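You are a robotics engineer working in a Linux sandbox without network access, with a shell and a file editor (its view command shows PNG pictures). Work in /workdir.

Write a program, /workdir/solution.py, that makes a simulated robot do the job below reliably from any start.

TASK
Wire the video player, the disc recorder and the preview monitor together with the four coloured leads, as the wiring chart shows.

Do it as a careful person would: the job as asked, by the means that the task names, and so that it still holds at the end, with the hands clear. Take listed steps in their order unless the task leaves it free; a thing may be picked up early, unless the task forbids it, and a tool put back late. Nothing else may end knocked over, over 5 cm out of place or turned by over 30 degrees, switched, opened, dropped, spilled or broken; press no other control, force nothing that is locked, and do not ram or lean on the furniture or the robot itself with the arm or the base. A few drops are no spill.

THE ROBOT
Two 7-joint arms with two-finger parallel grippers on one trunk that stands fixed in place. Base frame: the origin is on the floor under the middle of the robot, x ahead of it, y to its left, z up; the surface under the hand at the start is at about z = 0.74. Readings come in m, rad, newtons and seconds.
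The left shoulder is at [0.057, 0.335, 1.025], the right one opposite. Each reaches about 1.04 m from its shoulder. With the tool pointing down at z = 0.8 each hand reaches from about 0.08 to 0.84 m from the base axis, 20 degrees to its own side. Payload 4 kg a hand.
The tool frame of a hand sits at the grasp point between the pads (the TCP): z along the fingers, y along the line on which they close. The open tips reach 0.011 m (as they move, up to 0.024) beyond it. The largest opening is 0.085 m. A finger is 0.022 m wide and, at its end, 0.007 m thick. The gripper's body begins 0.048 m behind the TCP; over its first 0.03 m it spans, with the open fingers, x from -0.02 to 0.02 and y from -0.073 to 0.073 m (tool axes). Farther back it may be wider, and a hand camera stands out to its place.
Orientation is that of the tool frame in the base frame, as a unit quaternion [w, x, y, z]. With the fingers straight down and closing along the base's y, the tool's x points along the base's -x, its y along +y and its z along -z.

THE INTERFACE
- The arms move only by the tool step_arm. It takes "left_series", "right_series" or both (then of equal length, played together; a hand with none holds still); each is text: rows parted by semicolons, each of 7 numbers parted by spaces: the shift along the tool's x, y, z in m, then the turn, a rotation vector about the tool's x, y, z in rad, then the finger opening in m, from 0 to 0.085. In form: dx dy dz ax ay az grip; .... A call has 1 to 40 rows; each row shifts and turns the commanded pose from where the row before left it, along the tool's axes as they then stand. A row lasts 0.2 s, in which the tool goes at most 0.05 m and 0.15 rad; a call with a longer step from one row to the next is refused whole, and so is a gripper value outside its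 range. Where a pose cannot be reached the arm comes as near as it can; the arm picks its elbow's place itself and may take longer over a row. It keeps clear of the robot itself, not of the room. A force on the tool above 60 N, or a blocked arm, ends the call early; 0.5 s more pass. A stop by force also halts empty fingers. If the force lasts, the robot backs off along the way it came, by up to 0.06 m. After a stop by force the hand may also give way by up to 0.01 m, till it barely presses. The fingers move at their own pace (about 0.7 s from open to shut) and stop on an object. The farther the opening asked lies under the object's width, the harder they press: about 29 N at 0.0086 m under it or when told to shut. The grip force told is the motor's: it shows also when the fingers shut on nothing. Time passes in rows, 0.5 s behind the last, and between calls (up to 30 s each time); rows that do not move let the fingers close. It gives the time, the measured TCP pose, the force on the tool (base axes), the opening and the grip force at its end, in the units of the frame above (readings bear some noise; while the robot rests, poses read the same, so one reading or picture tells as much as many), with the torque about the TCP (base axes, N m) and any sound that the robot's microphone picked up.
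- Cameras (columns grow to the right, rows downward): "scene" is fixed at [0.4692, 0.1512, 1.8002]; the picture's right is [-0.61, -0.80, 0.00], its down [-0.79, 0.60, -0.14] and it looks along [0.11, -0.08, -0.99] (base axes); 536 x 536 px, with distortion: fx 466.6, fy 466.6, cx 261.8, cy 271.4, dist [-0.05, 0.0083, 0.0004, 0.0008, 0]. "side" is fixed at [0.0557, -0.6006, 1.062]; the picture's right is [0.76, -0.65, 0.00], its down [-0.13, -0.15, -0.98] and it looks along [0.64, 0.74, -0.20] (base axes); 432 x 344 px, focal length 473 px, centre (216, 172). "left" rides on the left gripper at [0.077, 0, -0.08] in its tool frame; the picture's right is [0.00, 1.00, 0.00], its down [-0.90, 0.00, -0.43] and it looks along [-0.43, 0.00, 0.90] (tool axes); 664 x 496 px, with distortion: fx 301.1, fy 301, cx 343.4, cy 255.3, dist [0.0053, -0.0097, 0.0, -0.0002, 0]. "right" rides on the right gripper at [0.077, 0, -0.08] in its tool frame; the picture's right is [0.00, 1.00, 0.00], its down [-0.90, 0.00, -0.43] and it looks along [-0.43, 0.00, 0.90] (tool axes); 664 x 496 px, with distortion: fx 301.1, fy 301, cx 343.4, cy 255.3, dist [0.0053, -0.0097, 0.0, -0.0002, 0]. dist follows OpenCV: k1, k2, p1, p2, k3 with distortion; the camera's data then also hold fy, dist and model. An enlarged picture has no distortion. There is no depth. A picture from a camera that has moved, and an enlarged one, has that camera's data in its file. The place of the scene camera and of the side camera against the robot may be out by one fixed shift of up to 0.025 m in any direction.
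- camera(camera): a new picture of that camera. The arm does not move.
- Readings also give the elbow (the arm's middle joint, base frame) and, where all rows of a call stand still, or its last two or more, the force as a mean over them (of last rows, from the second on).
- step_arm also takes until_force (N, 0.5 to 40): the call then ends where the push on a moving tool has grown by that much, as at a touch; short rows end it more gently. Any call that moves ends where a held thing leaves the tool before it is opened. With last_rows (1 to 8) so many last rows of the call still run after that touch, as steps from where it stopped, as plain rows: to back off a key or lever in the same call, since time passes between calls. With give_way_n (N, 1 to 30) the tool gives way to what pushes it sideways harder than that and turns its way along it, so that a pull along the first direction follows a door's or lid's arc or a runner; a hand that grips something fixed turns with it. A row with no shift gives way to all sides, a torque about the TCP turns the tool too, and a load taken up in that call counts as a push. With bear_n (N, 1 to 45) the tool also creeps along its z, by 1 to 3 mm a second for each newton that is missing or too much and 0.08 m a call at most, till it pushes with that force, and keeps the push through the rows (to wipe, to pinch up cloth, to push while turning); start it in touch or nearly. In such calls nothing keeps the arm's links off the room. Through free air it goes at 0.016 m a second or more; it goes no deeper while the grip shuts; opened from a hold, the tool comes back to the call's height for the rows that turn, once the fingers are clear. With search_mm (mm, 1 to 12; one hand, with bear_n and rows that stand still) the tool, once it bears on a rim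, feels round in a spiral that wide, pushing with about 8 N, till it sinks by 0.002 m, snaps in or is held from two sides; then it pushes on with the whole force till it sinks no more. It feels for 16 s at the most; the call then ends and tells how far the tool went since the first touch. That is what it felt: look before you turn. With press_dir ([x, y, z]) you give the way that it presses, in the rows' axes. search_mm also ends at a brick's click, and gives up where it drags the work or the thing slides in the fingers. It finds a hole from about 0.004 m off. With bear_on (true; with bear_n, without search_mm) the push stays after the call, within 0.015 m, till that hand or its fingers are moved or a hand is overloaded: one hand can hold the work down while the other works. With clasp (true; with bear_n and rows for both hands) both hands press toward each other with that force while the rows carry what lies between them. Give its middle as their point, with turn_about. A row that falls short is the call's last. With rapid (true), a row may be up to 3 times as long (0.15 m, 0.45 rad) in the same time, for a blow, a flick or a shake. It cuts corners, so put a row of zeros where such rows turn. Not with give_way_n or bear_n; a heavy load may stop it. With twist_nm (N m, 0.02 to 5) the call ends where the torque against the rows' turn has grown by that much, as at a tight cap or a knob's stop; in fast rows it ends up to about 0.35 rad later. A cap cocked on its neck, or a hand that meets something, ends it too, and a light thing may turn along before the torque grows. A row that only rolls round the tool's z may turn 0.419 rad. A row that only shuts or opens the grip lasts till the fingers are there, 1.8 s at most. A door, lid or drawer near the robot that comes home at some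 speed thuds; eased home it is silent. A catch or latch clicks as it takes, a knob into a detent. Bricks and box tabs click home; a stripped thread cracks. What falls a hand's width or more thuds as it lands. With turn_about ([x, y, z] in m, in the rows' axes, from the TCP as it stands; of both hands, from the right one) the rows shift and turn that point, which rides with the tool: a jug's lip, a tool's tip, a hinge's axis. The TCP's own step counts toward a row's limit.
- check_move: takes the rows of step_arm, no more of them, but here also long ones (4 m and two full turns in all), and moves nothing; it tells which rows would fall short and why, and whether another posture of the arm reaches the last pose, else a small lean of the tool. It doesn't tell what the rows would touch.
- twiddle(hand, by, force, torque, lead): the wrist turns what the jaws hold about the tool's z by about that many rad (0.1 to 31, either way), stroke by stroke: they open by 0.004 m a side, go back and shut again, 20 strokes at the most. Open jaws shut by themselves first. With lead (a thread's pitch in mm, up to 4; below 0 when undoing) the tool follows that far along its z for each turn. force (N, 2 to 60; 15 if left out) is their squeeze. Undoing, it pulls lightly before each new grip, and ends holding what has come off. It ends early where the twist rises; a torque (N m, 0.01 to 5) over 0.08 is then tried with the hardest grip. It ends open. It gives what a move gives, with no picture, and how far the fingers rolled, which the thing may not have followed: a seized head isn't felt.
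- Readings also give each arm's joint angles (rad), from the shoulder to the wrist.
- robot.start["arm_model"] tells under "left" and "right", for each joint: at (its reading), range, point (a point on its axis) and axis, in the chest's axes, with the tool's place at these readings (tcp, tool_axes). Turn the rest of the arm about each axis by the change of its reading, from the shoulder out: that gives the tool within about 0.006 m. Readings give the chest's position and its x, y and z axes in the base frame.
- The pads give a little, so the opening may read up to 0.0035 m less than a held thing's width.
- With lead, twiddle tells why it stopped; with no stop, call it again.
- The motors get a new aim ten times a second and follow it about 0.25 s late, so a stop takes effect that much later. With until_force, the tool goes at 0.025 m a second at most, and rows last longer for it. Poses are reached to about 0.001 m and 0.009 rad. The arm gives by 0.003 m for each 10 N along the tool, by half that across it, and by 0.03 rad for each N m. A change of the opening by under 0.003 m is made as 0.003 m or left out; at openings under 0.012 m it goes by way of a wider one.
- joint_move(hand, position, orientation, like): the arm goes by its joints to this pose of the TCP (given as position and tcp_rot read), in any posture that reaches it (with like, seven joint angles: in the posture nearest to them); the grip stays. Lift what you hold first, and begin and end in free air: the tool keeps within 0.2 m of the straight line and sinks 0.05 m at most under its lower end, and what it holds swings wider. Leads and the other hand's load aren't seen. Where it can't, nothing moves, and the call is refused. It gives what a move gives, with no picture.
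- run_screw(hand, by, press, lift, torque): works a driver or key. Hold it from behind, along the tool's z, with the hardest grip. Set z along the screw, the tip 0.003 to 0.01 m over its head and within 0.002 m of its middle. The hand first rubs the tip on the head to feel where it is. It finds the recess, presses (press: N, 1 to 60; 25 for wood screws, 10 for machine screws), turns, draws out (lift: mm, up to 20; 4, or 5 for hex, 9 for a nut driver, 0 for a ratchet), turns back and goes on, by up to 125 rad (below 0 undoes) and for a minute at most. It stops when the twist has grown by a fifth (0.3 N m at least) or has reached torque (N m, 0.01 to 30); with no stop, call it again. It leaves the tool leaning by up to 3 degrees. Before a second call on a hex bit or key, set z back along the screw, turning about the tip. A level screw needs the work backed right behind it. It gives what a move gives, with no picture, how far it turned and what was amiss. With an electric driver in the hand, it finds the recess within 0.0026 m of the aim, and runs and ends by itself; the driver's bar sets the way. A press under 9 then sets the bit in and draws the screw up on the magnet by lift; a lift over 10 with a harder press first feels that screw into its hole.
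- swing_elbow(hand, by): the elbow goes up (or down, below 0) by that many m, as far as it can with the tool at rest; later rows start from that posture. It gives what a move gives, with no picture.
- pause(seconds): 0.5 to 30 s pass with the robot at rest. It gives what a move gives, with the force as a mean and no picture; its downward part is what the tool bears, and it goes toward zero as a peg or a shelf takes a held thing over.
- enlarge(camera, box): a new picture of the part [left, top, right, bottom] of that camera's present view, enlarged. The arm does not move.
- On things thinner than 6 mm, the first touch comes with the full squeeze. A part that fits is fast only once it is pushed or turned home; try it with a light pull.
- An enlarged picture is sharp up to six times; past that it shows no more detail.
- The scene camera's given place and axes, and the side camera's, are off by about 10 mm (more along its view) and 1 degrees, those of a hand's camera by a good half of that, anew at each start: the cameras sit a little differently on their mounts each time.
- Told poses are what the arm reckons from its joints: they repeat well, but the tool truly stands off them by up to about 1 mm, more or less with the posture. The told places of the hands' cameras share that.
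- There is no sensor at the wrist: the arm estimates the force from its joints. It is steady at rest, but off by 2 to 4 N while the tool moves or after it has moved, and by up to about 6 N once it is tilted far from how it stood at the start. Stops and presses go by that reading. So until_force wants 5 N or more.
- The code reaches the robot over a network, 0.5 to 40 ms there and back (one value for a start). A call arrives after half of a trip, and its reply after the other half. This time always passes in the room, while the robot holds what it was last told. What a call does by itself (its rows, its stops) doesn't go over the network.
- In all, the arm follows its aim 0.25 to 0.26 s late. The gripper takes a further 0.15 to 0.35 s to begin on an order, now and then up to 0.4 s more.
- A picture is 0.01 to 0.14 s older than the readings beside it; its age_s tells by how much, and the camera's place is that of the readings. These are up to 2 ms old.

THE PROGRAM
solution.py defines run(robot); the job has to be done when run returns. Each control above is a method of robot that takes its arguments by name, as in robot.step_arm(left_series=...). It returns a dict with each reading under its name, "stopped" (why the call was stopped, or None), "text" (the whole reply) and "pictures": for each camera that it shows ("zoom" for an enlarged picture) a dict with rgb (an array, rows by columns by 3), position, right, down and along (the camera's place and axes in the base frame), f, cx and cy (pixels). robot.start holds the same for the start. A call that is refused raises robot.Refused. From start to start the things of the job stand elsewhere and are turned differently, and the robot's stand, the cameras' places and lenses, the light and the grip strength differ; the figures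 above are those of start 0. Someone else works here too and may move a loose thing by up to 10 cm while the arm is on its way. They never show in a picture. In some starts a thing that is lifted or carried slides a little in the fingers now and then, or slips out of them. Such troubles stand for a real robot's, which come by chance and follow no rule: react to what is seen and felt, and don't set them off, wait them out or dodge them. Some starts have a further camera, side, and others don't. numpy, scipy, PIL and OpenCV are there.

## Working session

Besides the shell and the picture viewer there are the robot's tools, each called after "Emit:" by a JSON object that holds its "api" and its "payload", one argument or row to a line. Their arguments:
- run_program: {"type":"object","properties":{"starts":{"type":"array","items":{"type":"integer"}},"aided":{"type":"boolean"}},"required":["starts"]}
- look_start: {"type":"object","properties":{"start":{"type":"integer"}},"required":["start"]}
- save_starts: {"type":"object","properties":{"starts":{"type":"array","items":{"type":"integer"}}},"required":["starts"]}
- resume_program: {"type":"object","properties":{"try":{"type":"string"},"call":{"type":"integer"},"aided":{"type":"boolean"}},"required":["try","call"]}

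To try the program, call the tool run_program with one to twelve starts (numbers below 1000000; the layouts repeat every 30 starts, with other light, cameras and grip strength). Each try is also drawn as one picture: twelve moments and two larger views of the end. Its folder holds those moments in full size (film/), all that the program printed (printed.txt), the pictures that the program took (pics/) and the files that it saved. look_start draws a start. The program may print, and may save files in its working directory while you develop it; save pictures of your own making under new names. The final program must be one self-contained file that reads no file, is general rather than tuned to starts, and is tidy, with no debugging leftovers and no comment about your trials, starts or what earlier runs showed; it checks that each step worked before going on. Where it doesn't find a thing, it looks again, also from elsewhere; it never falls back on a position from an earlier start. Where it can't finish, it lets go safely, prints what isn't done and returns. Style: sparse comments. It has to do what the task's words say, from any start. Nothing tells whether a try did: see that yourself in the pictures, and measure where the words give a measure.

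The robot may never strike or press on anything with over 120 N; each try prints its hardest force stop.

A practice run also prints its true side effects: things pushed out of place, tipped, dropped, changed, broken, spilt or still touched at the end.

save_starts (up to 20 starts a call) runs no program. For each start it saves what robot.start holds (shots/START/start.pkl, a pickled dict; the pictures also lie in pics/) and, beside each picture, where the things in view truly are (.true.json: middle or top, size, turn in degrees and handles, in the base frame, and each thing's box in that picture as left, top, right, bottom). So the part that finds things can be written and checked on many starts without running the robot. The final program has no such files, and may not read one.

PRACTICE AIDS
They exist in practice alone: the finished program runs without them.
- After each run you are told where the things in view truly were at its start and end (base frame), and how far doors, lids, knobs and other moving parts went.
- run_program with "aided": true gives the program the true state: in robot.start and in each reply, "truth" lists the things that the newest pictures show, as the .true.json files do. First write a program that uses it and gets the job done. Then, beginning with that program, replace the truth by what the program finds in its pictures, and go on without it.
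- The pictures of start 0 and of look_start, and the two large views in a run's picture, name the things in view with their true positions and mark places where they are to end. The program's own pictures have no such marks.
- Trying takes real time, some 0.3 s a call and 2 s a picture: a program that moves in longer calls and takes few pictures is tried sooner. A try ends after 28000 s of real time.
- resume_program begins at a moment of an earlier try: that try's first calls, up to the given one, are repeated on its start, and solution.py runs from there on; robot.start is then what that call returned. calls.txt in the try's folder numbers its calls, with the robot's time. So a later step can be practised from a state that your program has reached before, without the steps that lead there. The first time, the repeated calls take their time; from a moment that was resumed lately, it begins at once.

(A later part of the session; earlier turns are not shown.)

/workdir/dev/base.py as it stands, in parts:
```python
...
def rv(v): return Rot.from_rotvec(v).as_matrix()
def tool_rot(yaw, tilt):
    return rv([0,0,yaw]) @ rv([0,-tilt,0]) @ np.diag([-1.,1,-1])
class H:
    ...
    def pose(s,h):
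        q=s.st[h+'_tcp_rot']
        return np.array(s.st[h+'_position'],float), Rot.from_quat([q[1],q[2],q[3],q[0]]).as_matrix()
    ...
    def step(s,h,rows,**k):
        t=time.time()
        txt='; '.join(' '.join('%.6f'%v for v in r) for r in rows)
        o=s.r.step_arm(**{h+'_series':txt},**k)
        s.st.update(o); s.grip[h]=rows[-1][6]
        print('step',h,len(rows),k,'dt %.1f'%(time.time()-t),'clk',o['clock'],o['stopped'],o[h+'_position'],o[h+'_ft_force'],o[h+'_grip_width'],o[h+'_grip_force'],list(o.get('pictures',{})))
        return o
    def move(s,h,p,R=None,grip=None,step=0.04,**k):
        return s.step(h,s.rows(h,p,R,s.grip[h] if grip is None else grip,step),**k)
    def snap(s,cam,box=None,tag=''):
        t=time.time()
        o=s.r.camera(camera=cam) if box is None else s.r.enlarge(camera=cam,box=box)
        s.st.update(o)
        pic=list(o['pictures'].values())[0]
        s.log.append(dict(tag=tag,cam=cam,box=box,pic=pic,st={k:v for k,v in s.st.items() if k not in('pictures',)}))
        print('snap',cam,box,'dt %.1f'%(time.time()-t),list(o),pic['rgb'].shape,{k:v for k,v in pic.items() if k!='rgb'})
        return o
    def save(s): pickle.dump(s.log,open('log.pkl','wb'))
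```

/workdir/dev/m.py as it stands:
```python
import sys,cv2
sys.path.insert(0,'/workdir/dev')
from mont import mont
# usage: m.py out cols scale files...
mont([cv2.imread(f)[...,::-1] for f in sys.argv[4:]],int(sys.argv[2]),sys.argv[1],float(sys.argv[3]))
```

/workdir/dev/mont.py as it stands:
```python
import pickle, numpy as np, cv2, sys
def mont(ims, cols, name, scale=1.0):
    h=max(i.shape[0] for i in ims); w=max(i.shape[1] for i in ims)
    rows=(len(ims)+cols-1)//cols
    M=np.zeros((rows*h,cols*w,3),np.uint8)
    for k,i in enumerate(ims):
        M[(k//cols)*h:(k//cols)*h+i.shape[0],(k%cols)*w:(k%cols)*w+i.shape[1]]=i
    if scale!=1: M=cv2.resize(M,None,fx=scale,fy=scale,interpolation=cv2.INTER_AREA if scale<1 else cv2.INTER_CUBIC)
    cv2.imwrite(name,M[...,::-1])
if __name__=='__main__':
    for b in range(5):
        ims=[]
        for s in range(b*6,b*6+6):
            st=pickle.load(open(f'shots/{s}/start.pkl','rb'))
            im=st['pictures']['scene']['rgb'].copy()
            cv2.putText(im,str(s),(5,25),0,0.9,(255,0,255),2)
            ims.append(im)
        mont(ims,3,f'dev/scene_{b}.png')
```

View /workdir/dev/v.png

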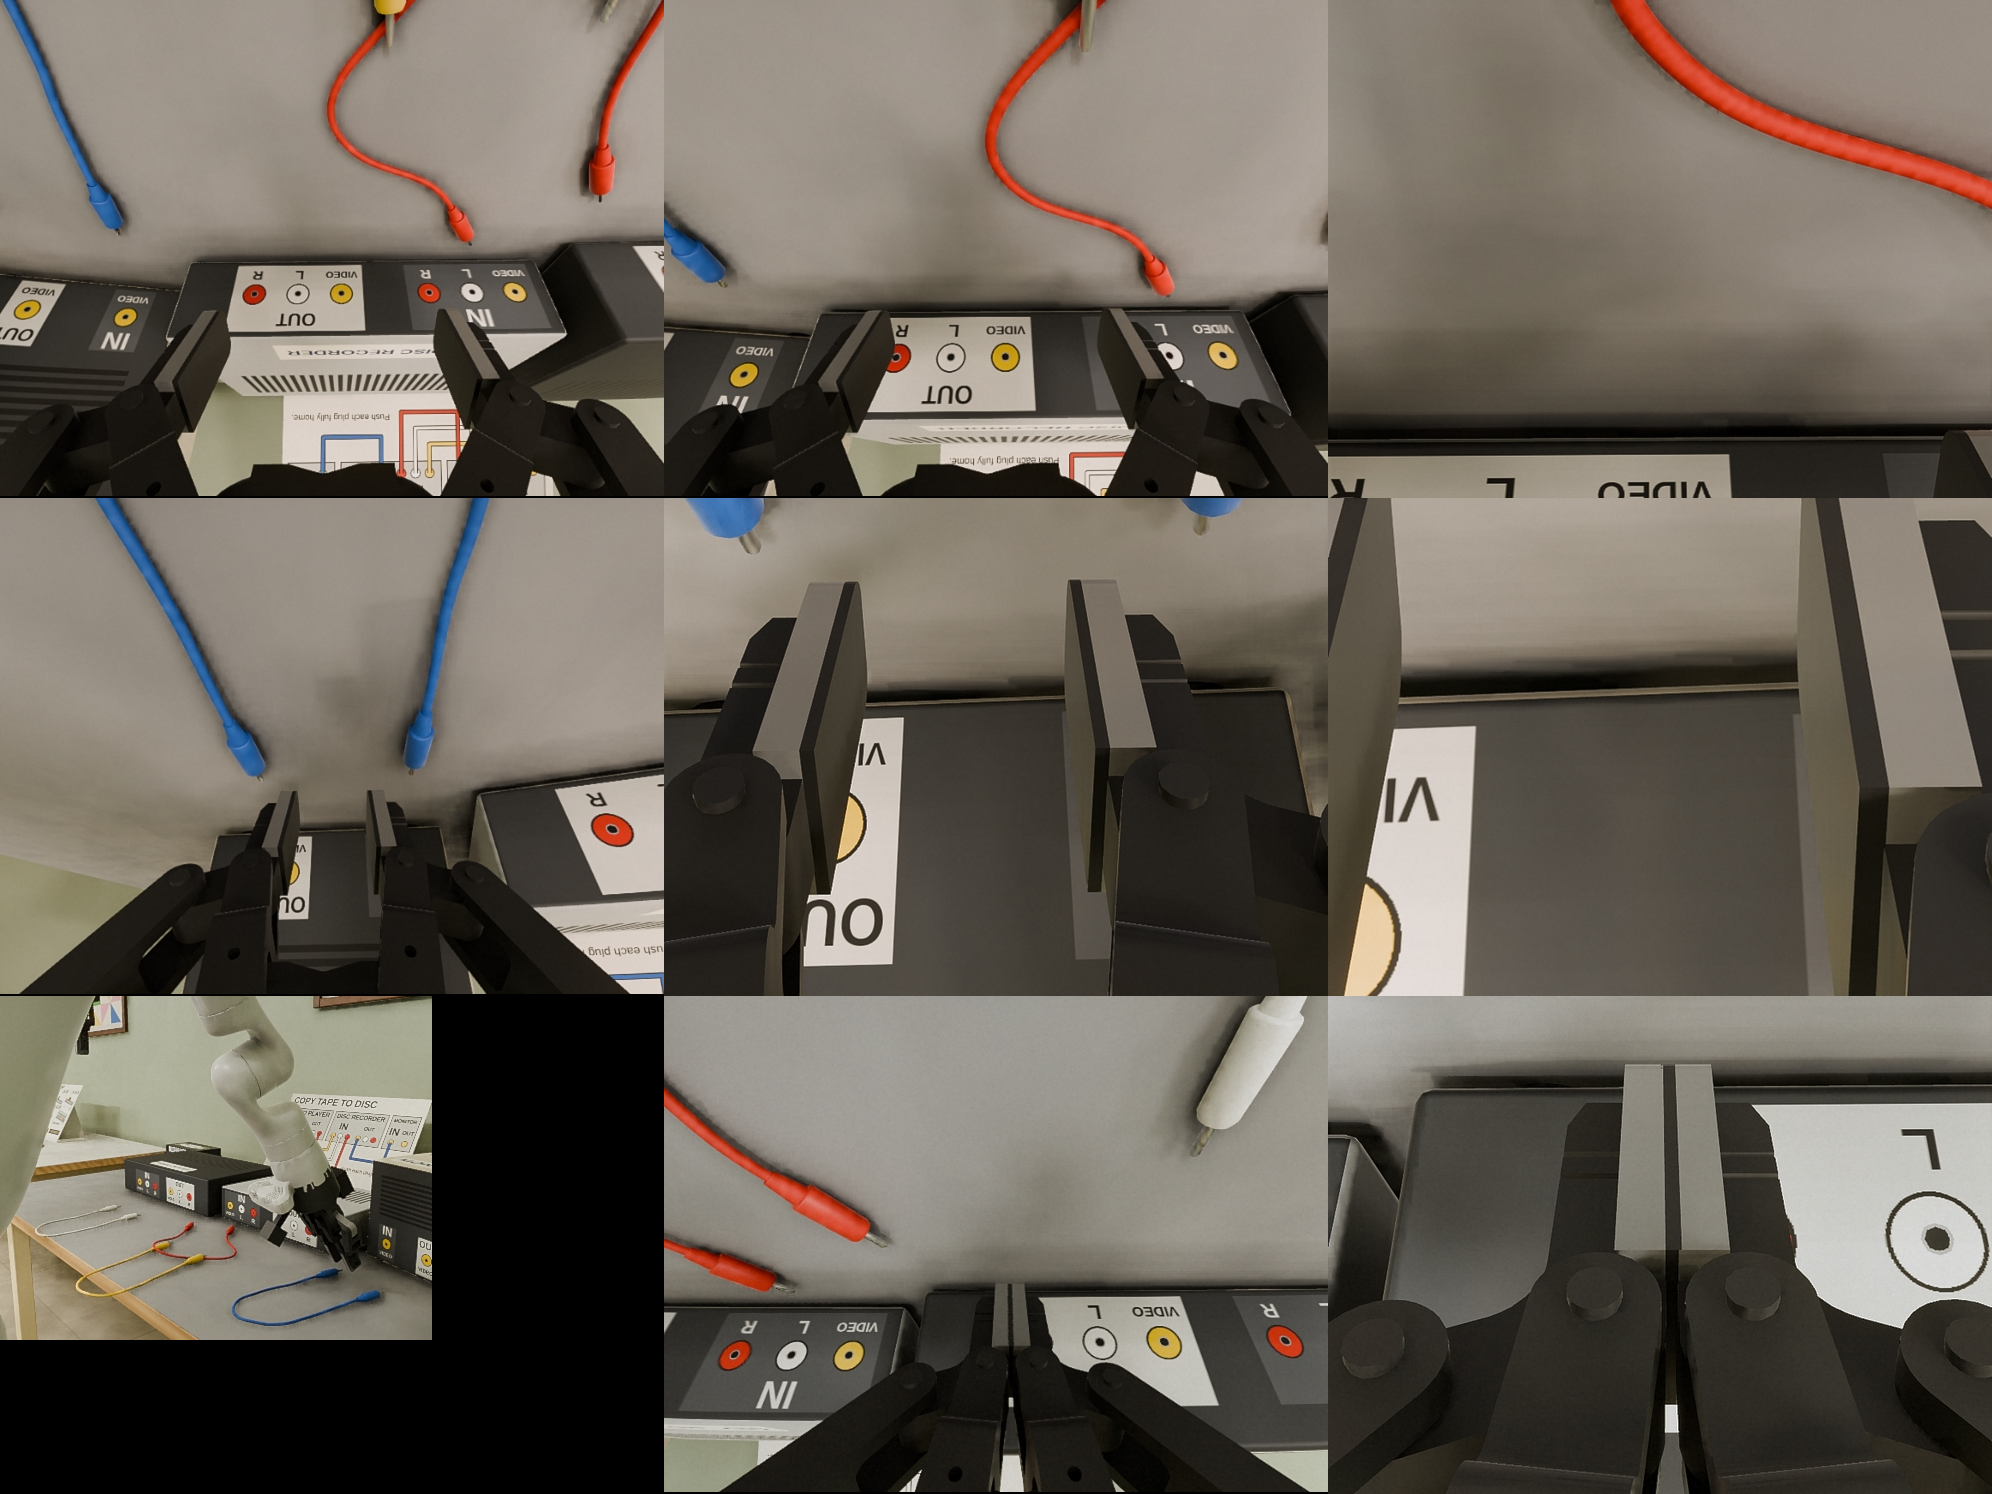

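```bash
cd /workdir; python3 - <<'E'
import json,numpy as np,pickle
for s in range(30):
    T={}
    for c in ['scene','left','right','side']:
        for t in json.load(open(f'shots/{s}/pics/000_{c}.true.json'))['things']:
            T[(t['name'],tuple(t['centre']))]=t
    print(s,' | '.join('%s %.2f %.2f %.3f %d %d'%(t['name'][0],*t['centre'],t['yaw']+90,t['tilt']) for t in T.values() if 'plug' in t['name']), set(tuple(t['size']) for t in T.values() if 'plug' in t['name']), set(t['name'] for t in T.values() if 'phono' not in t['name']))
L=pickle.load(open('runs/003_start0/log.pkl','rb'))
def ray(p,u,v):
    d=p['right']*(u-p['cx'])/p['f']+p['down']*(v-p['cy'])/p['f']+p['along']; return p['position'],d/np.linalg.norm(d)
def tri(rs):
    A=sum(np.eye(3)-np.outer(d,d) for o,d in rs); b=sum((np.eye(3)-np.outer(d,d))@o for o,d in rs); return np.linalg.solve(A,b)
for a,b in [((254,294),(896-664,357)),((298,294),(951-664,357)),((341,294),(1005-664,356)),((472,292),(1169-664,355)),((515,292),(1222-664,355))]:
    print(tri([ray(L[0]['pic'],*a),ray(L[1]['pic'],*b)]).round(4))
E
```

```text
0 w 0.56 0.40 0.746 1 90 | w 0.56 0.31 0.746 1 90 | y 0.51 0.11 0.746 7 90 | y 0.52 0.02 0.746 7 90 | r 0.62 0.17 0.746 34 90 | r 0.67 0.10 0.746 34 90 | b 0.65 -0.16 0.746 -13 90 | b 0.63 -0.25 0.746 -13 90 {(0.012, 0.012, 0.054)} set()
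1 w 0.63 0.25 0.746 -37 90 | w 0.58 0.18 0.746 -37 90 | y 0.62 -0.03 0.746 -20 90 | y 0.60 -0.12 0.746 -15 90 | r 0.55 -0.03 0.746 38 90 | r 0.65 -0.16 0.746 12 90 | b 0.71 -0.37 0.746 -14 90 | b 0.69 -0.45 0.746 -14 90 {(0.012, 0.012, 0.054)} {'disc recorder', 'video player'}
2 w 0.57 0.24 0.746 -31 90 | w 0.52 0.17 0.746 -31 90 | y 0.58 0.10 0.746 5 90 | y 0.59 0.01 0.746 5 90 | r 0.66 -0.19 0.746 -12 90 | r 0.64 -0.28 0.746 -12 90 | b 0.52 -0.15 0.746 3 90 | b 0.53 -0.23 0.746 3 89 {(0.012, 0.012, 0.054)} {'disc recorder'}
3 w 0.60 0.30 0.746 -13 90 | w 0.58 0.21 0.746 -13 90 | y 0.56 0.16 0.746 7 90 | y 0.57 0.07 0.746 7 90 | r 0.62 -0.07 0.746 -14 90 | r 0.60 -0.16 0.746 -14 90 | b 0.55 -0.09 0.746 -16 90 | b 0.53 -0.17 0.746 -16 90 {(0.012, 0.012, 0.054)} set()
4 w 0.55 0.21 0.746 -8 90 | w 0.54 0.12 0.746 -8 90 | y 0.53 0.02 0.746 29 90 | y 0.56 -0.06 0.746 29 90 | r 0.58 -0.14 0.746 -7 90 | r 0.57 -0.23 0.746 -6 90 | b 0.62 -0.28 0.746 -33 90 | b 0.57 -0.36 0.746 -33 90 {(0.012, 0.012, 0.054)} set()
5 w 0.55 0.34 0.746 -31 90 | w 0.51 0.26 0.746 -31 90 | y 0.50 0.07 0.746 -22 90 | y 0.48 -0.01 0.746 -22 90 | r 0.59 0.04 0.746 -12 90 | r 0.56 -0.05 0.746 -10 90 | b 0.50 -0.12 0.746 30 90 | b 0.55 -0.20 0.746 30 90 {(0.012, 0.012, 0.054)} {'disc recorder', 'video player', 'preview monitor'}
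6 w 0.54 0.22 0.746 -37 90 | w 0.49 0.15 0.746 -37 90 | y 0.51 0.06 0.746 -11 90 | y 0.49 -0.03 0.746 -11 89 | r 0.61 -0.01 0.746 -11 90 | r 0.59 -0.10 0.746 -11 90 | b 0.50 -0.26 0.746 26 90 | b 0.54 -0.34 0.746 26 90 {(0.012, 0.012, 0.054)} {'disc recorder', 'video player', 'preview monitor'}
7 w 0.50 0.30 0.746 30 90 | w 0.54 0.23 0.746 28 90 | y 0.55 0.14 0.746 -11 90 | y 0.53 0.07 0.746 -9 90 | r 0.53 0.02 0.746 0 90 | r 0.53 -0.07 0.746 0 90 | b 0.52 -0.23 0.746 29 90 | b 0.56 -0.31 0.746 29 90 {(0.012, 0.012, 0.054)} {'disc recorder', 'video player', 'preview monitor'}
8 w 0.65 0.42 0.746 -1 90 | w 0.65 0.33 0.746 -1 90 | y 0.56 0.08 0.746 -6 90 | y 0.55 -0.01 0.746 -6 90 | r 0.64 -0.01 0.746 -24 90 | r 0.60 -0.10 0.746 -24 90 | b 0.58 -0.17 0.746 11 90 | b 0.60 -0.25 0.746 11 90 {(0.012, 0.012, 0.054)} {'disc recorder', 'video player', 'preview monitor'}
9 w 0.53 0.29 0.746 11 90 | w 0.55 0.20 0.746 10 90 | y 0.61 0.14 0.746 -29 90 | y 0.57 0.06 0.746 -29 90 | r 0.54 -0.05 0.746 39 90 | r 0.59 -0.12 0.746 39 90 | b 0.64 -0.28 0.746 12 90 | b 0.66 -0.37 0.746 12 90 {(0.012, 0.012, 0.054)} set()
10 w 0.58 0.29 0.746 -29 90 | w 0.54 0.21 0.746 -29 90 | y 0.56 -0.03 0.746 -21 90 | y 0.54 -0.12 0.746 -24 90 | r 0.54 -0.06 0.746 11 89 | r 0.56 -0.16 0.746 2 90 | b 0.53 -0.25 0.746 -4 90 | b 0.52 -0.34 0.746 -4 90 {(0.012, 0.012, 0.054)} {'preview monitor'}
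11 w 0.58 0.41 0.746 0 90 | w 0.58 0.32 0.746 0 90 | y 0.61 0.28 0.746 -6 90 | y 0.60 0.19 0.746 -6 90 | r 0.57 0.12 0.746 -3 90 | r 0.57 0.03 0.746 -3 90 | b 0.54 -0.06 0.746 36 90 | b 0.60 -0.13 0.746 36 90 {(0.012, 0.012, 0.054)} {'video player'}
12 w 0.61 0.30 0.746 -12 90 | w 0.59 0.21 0.746 -12 90 | y 0.61 0.06 0.746 -14 90 | y 0.58 -0.03 0.746 -14 90 | r 0.56 -0.10 0.746 31 90 | r 0.61 -0.17 0.746 30 90 | b 0.52 -0.25 0.746 10 90 | b 0.54 -0.33 0.746 13 90 {(0.012, 0.012, 0.054)} {'disc recorder', 'video player', 'preview monitor'}
13 w 0.45 0.19 0.746 2 90 | w 0.45 0.10 0.747 2 88 | y 0.56 0.10 0.746 -9 90 | y 0.54 0.01 0.746 -9 90 | r 0.58 -0.04 0.746 -12 90 | r 0.57 -0.13 0.746 -5 90 | b 0.53 -0.09 0.746 0 90 | b 0.53 -0.18 0.746 3 90 {(0.012, 0.012, 0.054)} {'disc recorder', 'video player', 'preview monitor'}
14 w 0.59 0.33 0.746 31 90 | w 0.64 0.25 0.746 32 90 | y 0.57 0.18 0.746 1 89 | y 0.58 0.09 0.746 1 90 | r 0.65 0.04 0.746 -12 90 | r 0.63 -0.05 0.746 -12 90 | b 0.54 -0.11 0.746 20 90 | b 0.57 -0.19 0.746 20 90 {(0.012, 0.012, 0.054)} {'disc recorder', 'video player', 'preview monitor'}
15 w 0.55 0.42 0.746 -25 90 | w 0.52 0.34 0.746 -25 90 | y 0.47 0.13 0.746 -11 90 | y 0.46 0.04 0.746 -11 90 | r 0.53 0.04 0.746 24 90 | r 0.57 -0.05 0.746 24 90 | b 0.55 -0.11 0.746 20 90 | b 0.58 -0.20 0.746 20 90 {(0.012, 0.012, 0.054)} {'disc recorder', 'video player', 'preview monitor'}
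16 w 0.50 0.22 0.746 19 90 | w 0.53 0.14 0.746 19 90 | y 0.56 0.09 0.746 7 90 | y 0.57 0.00 0.746 7 90 | r 0.62 -0.11 0.746 -10 90 | r 0.62 -0.20 0.746 -3 90 | b 0.56 -0.15 0.746 -20 90 | b 0.53 -0.23 0.746 -20 90 {(0.012, 0.012, 0.054)} {'video player', 'preview monitor'}
17 w 0.46 0.27 0.746 -29 88 | w 0.41 0.19 0.746 -27 90 | y 0.59 0.33 0.746 -3 90 | y 0.59 0.24 0.746 -3 90 | r 0.55 0.09 0.746 21 90 | r 0.58 0.00 0.746 21 90 | b 0.54 -0.12 0.746 -3 90 | b 0.53 -0.21 0.746 -3 90 {(0.012, 0.012, 0.054)} set()
18 w 0.34 0.55 0.746 52 90 | w 0.41 0.49 0.746 52 90 | y 0.41 0.62 0.746 40 90 | y 0.47 0.55 0.746 40 90 | r 0.56 0.41 0.746 74 90 | r 0.65 0.39 0.746 74 90 | b 0.72 0.28 0.746 47 90 | b 0.79 0.22 0.746 47 90 {(0.012, 0.012, 0.054)} {'disc recorder', 'video player'}
19 w 0.53 0.24 0.746 9 90 | w 0.58 0.15 0.746 11 90 | y 0.56 0.20 0.746 2 90 | y 0.56 0.11 0.746 1 90 | r 0.55 0.00 0.746 -11 90 | r 0.53 -0.09 0.746 -11 90 | b 0.63 -0.20 0.746 5 90 | b 0.64 -0.29 0.746 5 90 {(0.012, 0.012, 0.054)} {'video player'}
20 w 0.56 0.31 0.746 33 90 | w 0.60 0.23 0.746 33 90 | y 0.49 0.16 0.746 21 90 | y 0.52 0.08 0.746 21 90 | r 0.59 -0.01 0.746 7 90 | r 0.60 -0.10 0.746 7 90 | b 0.52 -0.10 0.746 -3 90 | b 0.52 -0.19 0.746 -3 90 {(0.012, 0.012, 0.054)} {'disc recorder', 'video player', 'preview monitor'}
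21 w 0.53 0.18 0.746 -16 90 | w 0.50 0.10 0.747 -17 88 | y 0.61 0.13 0.746 -1 90 | y 0.61 0.04 0.746 -1 90 | r 0.62 -0.00 0.746 18 90 | r 0.65 -0.09 0.746 18 90 | b 0.59 -0.14 0.746 16 90 | b 0.62 -0.23 0.746 16 90 {(0.012, 0.012, 0.054)} {'preview monitor'}
22 w 0.53 0.20 0.746 10 90 | w 0.54 0.11 0.746 10 90 | y 0.57 -0.00 0.746 22 89 | y 0.60 -0.08 0.746 22 89 | r 0.66 -0.04 0.746 -8 90 | r 0.65 -0.13 0.746 -8 90 | b 0.65 -0.21 0.746 -6 90 | b 0.64 -0.30 0.746 -6 90 {(0.012, 0.012, 0.054)} {'disc recorder', 'preview monitor'}
23 w 0.59 0.30 0.746 1 90 | w 0.59 0.21 0.746 1 90 | y 0.59 0.14 0.746 4 90 | y 0.59 0.05 0.746 5 90 | r 0.60 -0.05 0.746 -40 90 | r 0.55 -0.11 0.746 -45 90 | b 0.63 -0.15 0.746 6 90 | b 0.64 -0.24 0.746 7 90 {(0.012, 0.012, 0.054)} set()
24 w 0.54 0.23 0.746 -35 90 | w 0.49 0.15 0.746 -35 90 | y 0.60 0.07 0.746 -24 90 | y 0.56 -0.01 0.746 -24 90 | r 0.65 -0.11 0.746 -10 90 | r 0.63 -0.20 0.746 -10 90 | b 0.66 -0.30 0.746 -12 90 | b 0.64 -0.39 0.746 -12 90 {(0.012, 0.012, 0.054)} set()
25 w 0.53 0.18 0.746 -12 90 | w 0.51 0.10 0.746 -12 90 | y 0.57 0.03 0.746 32 90 | y 0.62 -0.05 0.746 32 90 | r 0.54 -0.09 0.746 24 90 | r 0.57 -0.17 0.746 24 90 | b 0.61 -0.38 0.746 -29 90 | b 0.57 -0.46 0.746 -29 90 {(0.012, 0.012, 0.054)} {'video player', 'preview monitor'}
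26 w 0.57 0.40 0.746 -28 90 | w 0.53 0.32 0.746 -28 90 | y 0.51 0.21 0.746 5 90 | y 0.52 0.12 0.746 5 90 | r 0.54 0.06 0.746 -8 90 | r 0.53 -0.03 0.746 -8 90 | b 0.53 -0.12 0.746 3 90 | b 0.54 -0.21 0.746 3 90 {(0.012, 0.012, 0.054)} {'disc recorder', 'video player'}
27 w 0.56 0.23 0.746 -4 90 | w 0.56 0.14 0.746 -4 90 | y 0.47 -0.09 0.746 22 90 | y 0.50 -0.17 0.746 21 90 | r 0.57 -0.14 0.746 14 90 | r 0.59 -0.22 0.746 13 90 | b 0.60 -0.36 0.746 13 90 | b 0.62 -0.45 0.746 13 90 {(0.012, 0.012, 0.054)} {'disc recorder', 'video player', 'preview monitor'}
28 w 0.50 0.33 0.746 16 90 | w 0.53 0.24 0.746 10 89 | y 0.57 0.20 0.746 -22 90 | y 0.53 0.11 0.746 -22 90 | r 0.53 0.05 0.746 22 90 | r 0.56 -0.03 0.746 22 90 | b 0.63 -0.21 0.746 11 90 | b 0.65 -0.30 0.746 11 90 {(0.012, 0.012, 0.054)} {'video player'}
29 w 0.36 0.50 0.746 25 90 | w 0.40 0.43 0.747 24 88 | y 0.48 0.51 0.746 16 90 | y 0.50 0.42 0.746 16 90 | r 0.58 0.42 0.746 46 90 | r 0.65 0.36 0.746 46 90 | b 0.68 0.23 0.746 75 90 | b 0.77 0.21 0.746 76 90 {(0.012, 0.012, 0.054)} set()
[ 0.7183 -0.0737  0.7747]
[ 0.7185 -0.037   0.7746]
[ 0.7213 -0.001   0.7731]
[0.7159 0.108  0.7739]
[0.7168 0.1443 0.7735]
```

```bash
cd /workdir; python3 - <<'E'
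import json,numpy as np,pickle
for s in range(30):
    T={}
    for c in ['scene','left','right','side']:
        for t in json.load(open(f'shots/{s}/pics/000_{c}.true.json'))['things']:
            if 'phono' not in t['name']: T[t['name']]=t
    print(s,' | '.join('%s %s %s %s'%(t['name'].split()[1],t['centre'],t['size'],t['yaw']+90) for k,t in sorted(T.items())))
print(T)
print(json.load(open(f'shots/6/pics/000_scene.true.json'))['things'][-3:])
E
python3 dev/m.py dev/v.png 3 0.8 shots/18/pics/000_left.png shots/18/pics/000_right.png shots/18/pics/000_side.png shots/29/pics/000_left.png shots/29/pics/000_right.png shots/29/pics/000_side.png shots/1/pics/000_left.png shots/1/pics/000_right.png shots/1/pics/000_side.png
```

```text
0 
1 recorder [0.82, -0.125, 0.779] [0.31, 0.22, 0.078] 0.0 | player [0.808, 0.229, 0.786] [0.36, 0.23, 0.092] -1.0
2 recorder [0.82, -0.128, 0.779] [0.31, 0.22, 0.078] 2.0
3 
4 
5 recorder [0.77, -0.025, 0.779] [0.31, 0.22, 0.078] 0.0 | monitor [0.809, -0.302, 0.83] [0.19, 0.24, 0.18] 5.0 | player [0.749, 0.349, 0.786] [0.36, 0.23, 0.092] 6.0
6 recorder [0.77, -0.125, 0.779] [0.31, 0.22, 0.078] 0.0 | monitor [0.777, -0.436, 0.83] [0.19, 0.24, 0.18] -28.0 | player [0.743, 0.233, 0.786] [0.36, 0.23, 0.092] -2.0
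7 recorder [0.752, -0.074, 0.779] [0.31, 0.22, 0.078] -1.0 | monitor [0.742, -0.356, 0.83] [0.19, 0.24, 0.18] -5.0 | player [0.732, 0.288, 0.786] [0.36, 0.23, 0.092] 3.0
8 recorder [0.799, -0.021, 0.779] [0.31, 0.22, 0.078] 0.0 | monitor [0.786, -0.316, 0.83] [0.19, 0.24, 0.18] -8.0 | player [0.829, 0.343, 0.786] [0.36, 0.23, 0.092] -1.0
9 
10 monitor [0.782, -0.422, 0.83] [0.19, 0.24, 0.18] -15.0
11 player [0.805, 0.393, 0.786] [0.36, 0.23, 0.092] 4.0
12 recorder [0.77, -0.125, 0.779] [0.31, 0.22, 0.078] 0.0 | monitor [0.729, -0.395, 0.83] [0.19, 0.24, 0.18] 1.0 | player [0.79, 0.245, 0.786] [0.36, 0.23, 0.092] 0.0
13 recorder [0.77, -0.075, 0.779] [0.31, 0.22, 0.078] 0.0 | monitor [0.777, -0.349, 0.83] [0.19, 0.24, 0.18] 0.0 | player [0.743, 0.291, 0.786] [0.36, 0.23, 0.092] 5.0
14 recorder [0.82, -0.025, 0.779] [0.31, 0.22, 0.078] 0.0 | monitor [0.81, -0.336, 0.83] [0.19, 0.24, 0.18] -25.0 | player [0.807, 0.337, 0.786] [0.36, 0.23, 0.092] 3.0
15 recorder [0.731, 0.014, 0.779] [0.31, 0.22, 0.078] -3.0 | monitor [0.798, -0.275, 0.83] [0.19, 0.24, 0.18] -8.0 | player [0.763, 0.389, 0.786] [0.36, 0.23, 0.092] 7.0
16 monitor [0.795, -0.405, 0.83] [0.19, 0.24, 0.18] -1.0 | player [0.811, 0.226, 0.786] [0.36, 0.23, 0.092] 0.0
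17 
18 recorder [0.739, 0.562, 0.779] [0.31, 0.22, 0.078] 45.0 | player [0.469, 0.796, 0.786] [0.36, 0.23, 0.092] 42.0
19 player [0.761, 0.361, 0.786] [0.36, 0.23, 0.092] 7.0
20 recorder [0.767, -0.021, 0.779] [0.31, 0.22, 0.078] -6.0 | monitor [0.752, -0.333, 0.83] [0.19, 0.24, 0.18] -20.0 | player [0.789, 0.345, 0.786] [0.36, 0.23, 0.092] -1.0
21 monitor [0.823, -0.349, 0.83] [0.19, 0.24, 0.18] -3.0
22 recorder [0.82, -0.175, 0.779] [0.31, 0.22, 0.078] 0.0 | monitor [0.796, -0.454, 0.83] [0.19, 0.24, 0.18] 1.0
23 
24 
25 monitor [0.823, -0.464, 0.83] [0.19, 0.24, 0.18] -2.0 | player [0.76, 0.193, 0.786] [0.36, 0.23, 0.092] 5.0
26 recorder [0.732, 0.028, 0.779] [0.31, 0.22, 0.078] -1.0 | player [0.763, 0.385, 0.786] [0.36, 0.23, 0.092] -2.0
27 recorder [0.776, -0.175, 0.779] [0.31, 0.22, 0.078] 2.0 | monitor [0.798, -0.468, 0.83] [0.19, 0.24, 0.18] -8.0 | player [0.777, 0.195, 0.786] [0.36, 0.23, 0.092] 0.0
28 player [0.743, 0.358, 0.786] [0.36, 0.23, 0.092] 5.0
29 
{}
[{'name': 'video player', 'centre': [0.743, 0.233, 0.786], 'size': [0.36, 0.23, 0.092], 'yaw': -92.0, 'tilt': 0, 'foot_top_z': [0.74, 0.832], 'box': [137, 171, 329, 286]}, {'name': 'disc recorder', 'centre': [0.77, -0.125, 0.779], 'size': [0.31, 0.22, 0.078], 'yaw': -90.0, 'tilt': 0, 'foot_top_z': [0.74, 0.818], 'box': [258, 221, 441, 364]}, {'name': 'preview monitor', 'centre': [0.777, -0.436, 0.83], 'size': [0.19, 0.24, 0.18], 'yaw': -118.0, 'tilt': 0, 'foot_top_z': [0.74, 0.92], 'box': [426, 239, 541, 446]}]
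```

View /workdir/dev/v.png

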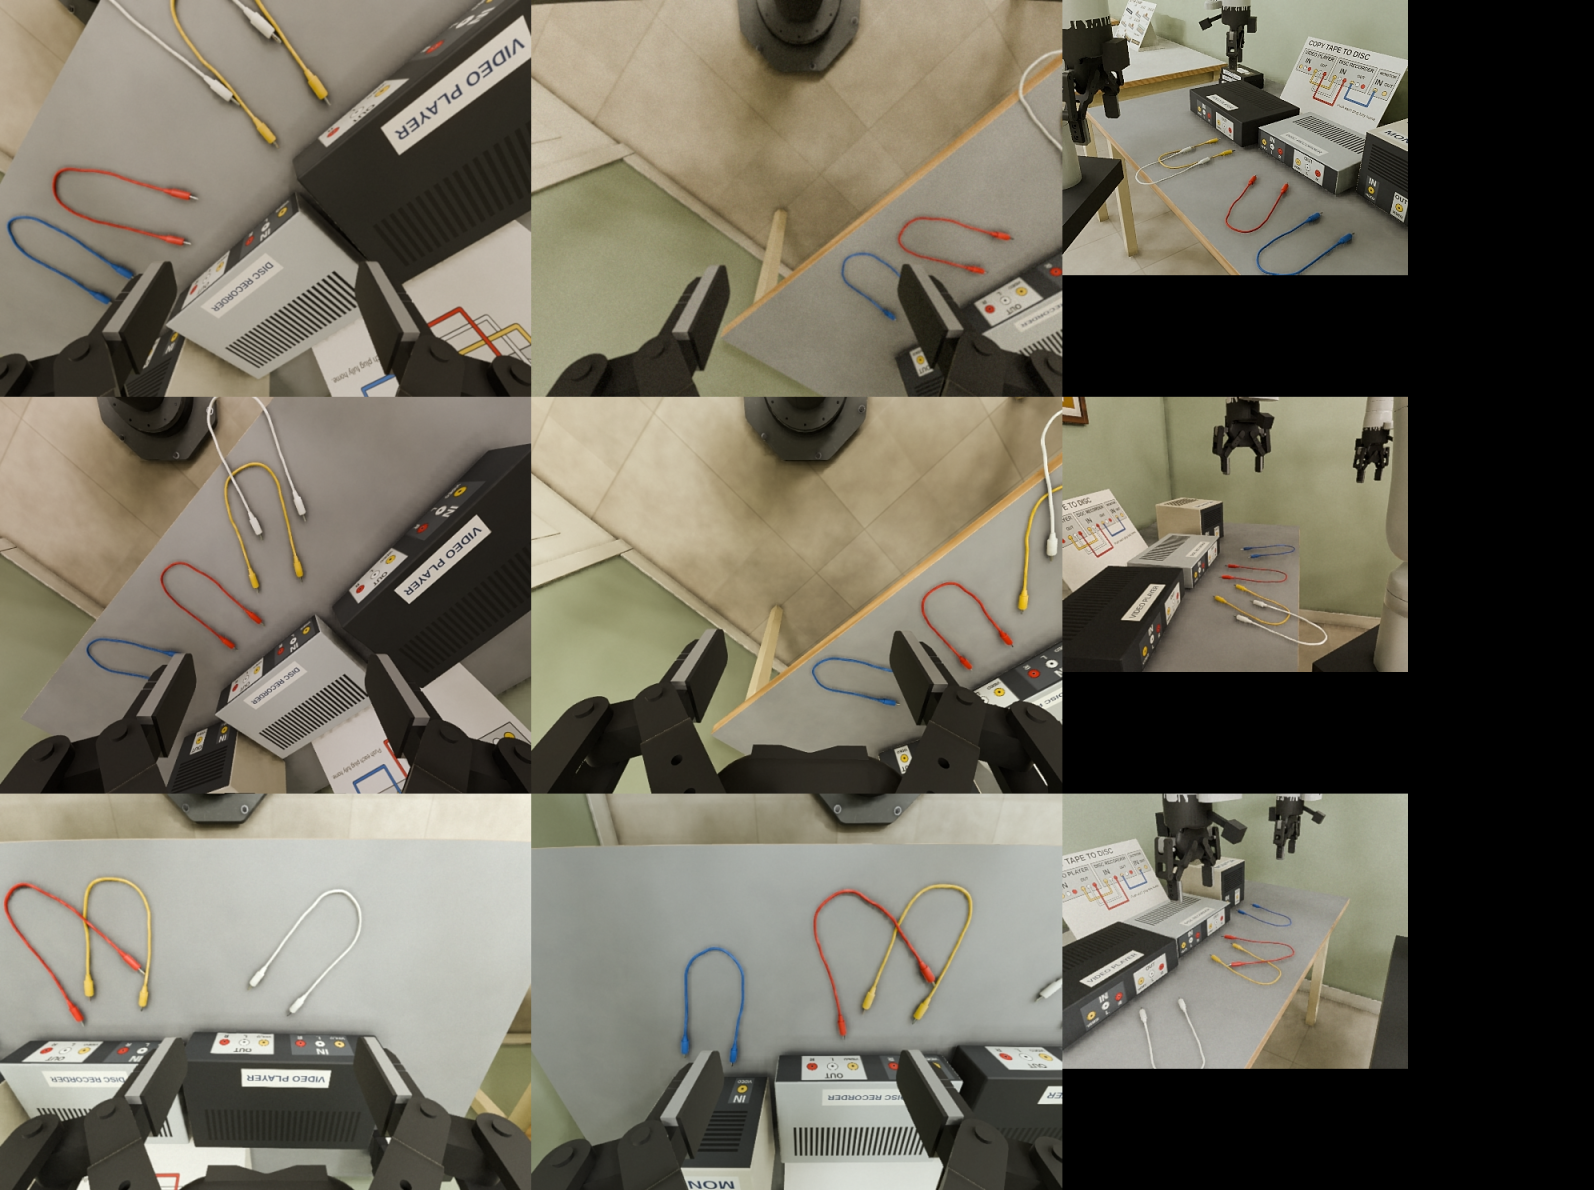

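```bash
cd /workdir; cat dev/base.py | grep -v "print('s" > solution.py; cat >> solution.py <<'E'
CAMP=np.array([0.077,0,-0.08]); CAMA=np.array([-0.43,0,0.903])
def run(robot):
    h=H(robot)
    T={t['name']:t for t in robot.start['truth']}
    def sock(name,y,depth):
        t=T[name]; a=np.radians(t['yaw']+90)
        p=np.array(t['centre'])+rv([0,0,a])@np.array([-depth/2,y,0]); p[2]=0.778
        return p,a
    for hand,groups in (('right',[('disc recorder',0.085,0.22),('disc recorder',-0.06,0.22),('preview monitor',0.0,0.24)]),('left',[('disc recorder',0.085,0.22),('video player',-0.07,0.23),('video player',0.07,0.23)])):
        p0,R0=h.pose(hand)
        h.move(hand,[0.5,p0[1],0.9],tool_rot(0,0.3))
        for g in (0.085,0.06,0.04,0.02,0.0,0.085):
            h.step(hand,[[0,0,0,0,0,0,g]]*4)
            h.snap(hand,tag=('pad',g))
            w=160 if g>0.05 else 110
            h.snap(hand,[343-w,260,343+w,260+int(w*1.5)],tag=('pad',g))
        for gi,g in enumerate(groups):
            P,a=sock(*g)
            for yaw,tilt,d,roll in ([(0,30,0.2,0),(25,30,0.22,0),(-25,30,0.22,0),(0,15,0.22,0),(0,45,0.24,0),(0,30,0.3,0),(0,35,0.24,25),(0,35,0.24,-25)] if gi==0 else [(0,30,0.2,0),(20,30,0.22,0),(-20,30,0.22,0),(0,45,0.24,0)]):
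                R=tool_rot(a+np.radians(yaw),np.radians(tilt))@rv(CAMA*np.radians(roll))
                p=P-R@CAMA*d-R@CAMP
                h.move(hand,p,R)
                robot.pause(seconds=0.5)
                h.snap(hand,tag=('sock',g[0],g[1],P,a))
                h.snap(hand,[232,172,454,338],tag=('sock',g[0],g[1],P,a))
        h.move(hand,[0.45,0.45 if hand=='left' else -0.45,1.05],tool_rot(0,0))
    h.log.append(T)
    h.save()
E
```

```text
(no output)
```

Emit:
{"api": "run_program", "payload": {
  "starts": [13,20],
  "aided": true
}}

```text
start 13: the program crashed; ended at 3 s after 4 calls; force stops 0; side effects: none; picture: runs/004_start13/film.png
truly, at the start (base frame, m): white phono lead middle [0.331, 0.138, 0.74]; white phono plug middle [0.448, 0.187, 0.746], turned -88.0 degrees; white phono plug middle [0.453, 0.098, 0.747], turned -88.0 degrees; yellow phono lead middle [0.43, 0.077, 0.743]; yellow phono plug middle [0.556, 0.102, 0.746], turned -99.0 degrees; yellow phono plug middle [0.542, 0.013, 0.746], turned -99.0 degrees; red phono lead middle [0.456, -0.06, 0.743]; red phono plug middle [0.581, -0.037, 0.746], turned -102.0 degrees; red phono plug middle [0.566, -0.127, 0.746], turned -95.0 degrees; blue phono lead middle [0.412, -0.136, 0.744]; blue phono plug middle [0.531, -0.089, 0.746], turned -90.0 degrees; blue phono plug middle [0.534, -0.18, 0.746], turned -87.0 degrees; video player middle [0.743, 0.291, 0.786], turned -85.0 degrees; preview monitor middle [0.777, -0.349, 0.83], turned -90.0 degrees; disc recorder middle [0.77, -0.075, 0.779], turned -90.0 degrees
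truly, at the end (base frame, m): white phono lead middle [0.331, 0.138, 0.74]; white phono plug middle [0.448, 0.187, 0.746], turned -88.0 degrees; white phono plug middle [0.453, 0.098, 0.747], turned -88.0 degrees; yellow phono lead middle [0.43, 0.077, 0.743]; yellow phono plug middle [0.556, 0.102, 0.746], turned -99.0 degrees; yellow phono plug middle [0.542, 0.013, 0.746], turned -99.0 degrees; red phono lead middle [0.456, -0.06, 0.743]; red phono plug middle [0.581, -0.037, 0.746], turned -102.0 degrees; red phono plug middle [0.566, -0.127, 0.746], turned -95.0 degrees; blue phono lead middle [0.412, -0.136, 0.744]; blue phono plug middle [0.531, -0.089, 0.746], turned -90.0 degrees; blue phono plug middle [0.534, -0.18, 0.746], turned -87.0 degrees; preview monitor middle [0.777, -0.349, 0.83], turned -90.0 degrees; disc recorder middle [0.77, -0.075, 0.779], turned -90.0 degrees; video player middle [0.743, 0.291, 0.786], turned -85.0 degrees
Traceback (most recent call last):
  File "solution.py", line 54, in run
    h.snap(hand,[343-w,260,343+w,260+int(w*1.5)],tag=('pad',g))
    ~~~~~~^^^^^^^^^^^^^^^^^^^^^^^^^^^^^^^^^^^^^^^^^^^^^^^^^^^^^
  File "solution.py", line 33, in snap
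    o=s.r.camera(camera=cam) if box is None else s.r.enlarge(camera=cam,box=box)
                                                 ~~~~~~~~~~~^^^^^^^^^^^^^^^^^^^^
Refused: 500 is not a number from 0 to 496

start 20: the program crashed; ended at 3 s after 4 calls; force stops 0; side effects: none; picture: runs/004_start20/film.png
truly, at the start (base frame, m): white phono lead middle [0.476, 0.211, 0.743]; white phono plug middle [0.556, 0.309, 0.746], turned -57.0 degrees; white phono plug middle [0.605, 0.233, 0.746], turned -57.0 degrees; yellow phono lead middle [0.39, 0.074, 0.743]; yellow phono plug middle [0.486, 0.16, 0.746], turned -69.0 degrees; yellow phono plug middle [0.518, 0.076, 0.746], turned -69.0 degrees; red phono lead middle [0.473, -0.069, 0.743]; red phono plug middle [0.587, -0.01, 0.746], turned -83.0 degrees; red phono plug middle [0.598, -0.099, 0.746], turned -83.0 degrees; blue phono lead middle [0.399, -0.135, 0.744]; blue phono plug middle [0.522, -0.098, 0.746], turned -93.0 degrees; blue phono plug middle [0.517, -0.187, 0.746], turned -93.0 degrees; video player middle [0.789, 0.345, 0.786], turned -91.0 degrees; preview monitor middle [0.752, -0.333, 0.83], turned -110.0 degrees; disc recorder middle [0.767, -0.021, 0.779], turned -96.0 degrees
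truly, at the end (base frame, m): white phono lead middle [0.476, 0.211, 0.743]; white phono plug middle [0.556, 0.309, 0.746], turned -57.0 degrees; white phono plug middle [0.605, 0.233, 0.746], turned -57.0 degrees; yellow phono lead middle [0.39, 0.074, 0.743]; yellow phono plug middle [0.486, 0.16, 0.746], turned -69.0 degrees; yellow phono plug middle [0.518, 0.076, 0.746], turned -69.0 degrees; red phono lead middle [0.473, -0.069, 0.743]; red phono plug middle [0.587, -0.01, 0.746], turned -83.0 degrees; red phono plug middle [0.598, -0.099, 0.746], turned -83.0 degrees; blue phono lead middle [0.399, -0.135, 0.744]; blue phono plug middle [0.522, -0.098, 0.746], turned -93.0 degrees; blue phono plug middle [0.517, -0.187, 0.746], turned -93.0 degrees; disc recorder middle [0.767, -0.021, 0.779], turned -96.0 degrees; preview monitor middle [0.752, -0.333, 0.83], turned -110.0 degrees; video player middle [0.789, 0.345, 0.786], turned -91.0 degrees
Traceback (most recent call last):
  File "solution.py", line 54, in run
    h.snap(hand,[343-w,260,343+w,260+int(w*1.5)],tag=('pad',g))
    ~~~~~~^^^^^^^^^^^^^^^^^^^^^^^^^^^^^^^^^^^^^^^^^^^^^^^^^^^^^
  File "solution.py", line 33, in snap
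    o=s.r.camera(camera=cam) if box is None else s.r.enlarge(camera=cam,box=box)
                                                 ~~~~~~~~~~~^^^^^^^^^^^^^^^^^^^^
Refused: 500 is not a number from 0 to 496
```

```bash
cd /workdir; sed -i 's/\[343-w,260,343+w,260+int(w\*1.5)\]/[343-w,250,343+w,250+int(w*1.5)]/' solution.py
```

```text
(no output)
```

Emit:
{"api": "run_program", "payload": {
  "starts": [13,20],
  "aided": true
}}

```text
start 13: the program ran to its end; ended at 122 s after 168 calls; force stops 0; side effects: none; picture: runs/005_start13/film.png
truly, at the start (base frame, m): white phono lead middle [0.331, 0.138, 0.74]; white phono plug middle [0.448, 0.187, 0.746], turned -88.0 degrees; white phono plug middle [0.453, 0.098, 0.747], turned -88.0 degrees; yellow phono lead middle [0.43, 0.077, 0.743]; yellow phono plug middle [0.556, 0.102, 0.746], turned -99.0 degrees; yellow phono plug middle [0.542, 0.013, 0.746], turned -99.0 degrees; red phono lead middle [0.456, -0.06, 0.743]; red phono plug middle [0.581, -0.037, 0.746], turned -102.0 degrees; red phono plug middle [0.566, -0.127, 0.746], turned -95.0 degrees; blue phono lead middle [0.412, -0.136, 0.744]; blue phono plug middle [0.531, -0.089, 0.746], turned -90.0 degrees; blue phono plug middle [0.534, -0.18, 0.746], turned -87.0 degrees; video player middle [0.743, 0.291, 0.786], turned -85.0 degrees; preview monitor middle [0.777, -0.349, 0.83], turned -90.0 degrees; disc recorder middle [0.77, -0.075, 0.779], turned -90.0 degrees
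truly, at the end (base frame, m): white phono lead middle [0.331, 0.138, 0.74]; white phono plug middle [0.448, 0.187, 0.746], turned -88.0 degrees; white phono plug middle [0.453, 0.098, 0.747], turned -88.0 degrees; yellow phono lead middle [0.43, 0.077, 0.743]; yellow phono plug middle [0.556, 0.102, 0.746], turned -99.0 degrees; yellow phono plug middle [0.542, 0.013, 0.746], turned -99.0 degrees; red phono lead middle [0.456, -0.06, 0.743]; red phono plug middle [0.581, -0.037, 0.746], turned -102.0 degrees; red phono plug middle [0.566, -0.127, 0.746], turned -95.0 degrees; blue phono lead middle [0.412, -0.136, 0.744]; blue phono plug middle [0.531, -0.089, 0.746], turned -90.0 degrees; blue phono plug middle [0.534, -0.18, 0.746], turned -87.0 degrees; preview monitor middle [0.777, -0.349, 0.83], turned -90.0 degrees; video player middle [0.743, 0.291, 0.786], turned -85.0 degrees

start 20: the program ran to its end; ended at 119 s after 168 calls; force stops 0; side effects: none; picture: runs/005_start20/film.png
truly, at the start (base frame, m): white phono lead middle [0.476, 0.211, 0.743]; white phono plug middle [0.556, 0.309, 0.746], turned -57.0 degrees; white phono plug middle [0.605, 0.233, 0.746], turned -57.0 degrees; yellow phono lead middle [0.39, 0.074, 0.743]; yellow phono plug middle [0.486, 0.16, 0.746], turned -69.0 degrees; yellow phono plug middle [0.518, 0.076, 0.746], turned -69.0 degrees; red phono lead middle [0.473, -0.069, 0.743]; red phono plug middle [0.587, -0.01, 0.746], turned -83.0 degrees; red phono plug middle [0.598, -0.099, 0.746], turned -83.0 degrees; blue phono lead middle [0.399, -0.135, 0.744]; blue phono plug middle [0.522, -0.098, 0.746], turned -93.0 degrees; blue phono plug middle [0.517, -0.187, 0.746], turned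 -93.0 degrees; video player middle [0.789, 0.345, 0.786], turned -91.0 degrees; preview monitor middle [0.752, -0.333, 0.83], turned -110.0 degrees; disc recorder middle [0.767, -0.021, 0.779], turned -96.0 degrees
truly, at the end (base frame, m): white phono lead middle [0.476, 0.211, 0.743]; white phono plug middle [0.556, 0.309, 0.746], turned -57.0 degrees; white phono plug middle [0.605, 0.233, 0.746], turned -57.0 degrees; yellow phono lead middle [0.39, 0.074, 0.743]; yellow phono plug middle [0.486, 0.16, 0.746], turned -69.0 degrees; yellow phono plug middle [0.518, 0.076, 0.746], turned -69.0 degrees; red phono lead middle [0.473, -0.069, 0.743]; red phono plug middle [0.587, -0.01, 0.746], turned -83.0 degrees; red phono plug middle [0.598, -0.099, 0.746], turned -83.0 degrees; blue phono lead middle [0.399, -0.135, 0.744]; blue phono plug middle [0.522, -0.098, 0.746], turned -93.0 degrees; blue phono plug middle [0.517, -0.187, 0.746], turned -93.0 degrees; preview monitor middle [0.752, -0.333, 0.83], turned -110.0 degrees; video player middle [0.789, 0.345, 0.786], turned -91.0 degrees
```

```bash
cd /workdir; python3 - <<'E'
import pickle,sys,numpy as np
sys.path.insert(0,'dev')
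from mont import mont
L=pickle.load(open('runs/005_start20/log.pkl','rb'))[:-1]
ims=[l['pic']['rgb'] for l in L if l['tag'][0]=='pad' and l['box'] and l['cam']=='right']
ims+=[l['pic']['rgb'] for l in L if l['tag'][0]=='sock' and l['box'] and l['cam']=='right'][:14:1][::2][:6]
mont(ims,4,'dev/v.png',0.7)
for l in L:
    if l['tag'][0]=='pad' and l['box']: print(l['tag'],l['st'][l['cam']+'_grip_width'],l['pic']['rgb'].shape,l['pic']['f'])
E
```

```text
('pad', 0.085) 0.0851 (498, 664, 3) 622.6
('pad', 0.06) 0.0602 (498, 664, 3) 622.6
('pad', 0.04) 0.04 (498, 664, 3) 908.6
('pad', 0.02) 0.0198 (498, 664, 3) 908.6
('pad', 0.0) 0.0 (498, 664, 3) 908.6
('pad', 0.085) 0.0851 (498, 664, 3) 622.6
('pad', 0.085) 0.0851 (498, 664, 3) 622.6
('pad', 0.06) 0.0605 (498, 664, 3) 622.6
('pad', 0.04) 0.0403 (498, 664, 3) 908.6
('pad', 0.02) 0.0205 (498, 664, 3) 908.6
('pad', 0.0) 0.0 (498, 664, 3) 908.6
('pad', 0.085) 0.0851 (498, 664, 3) 622.6
```

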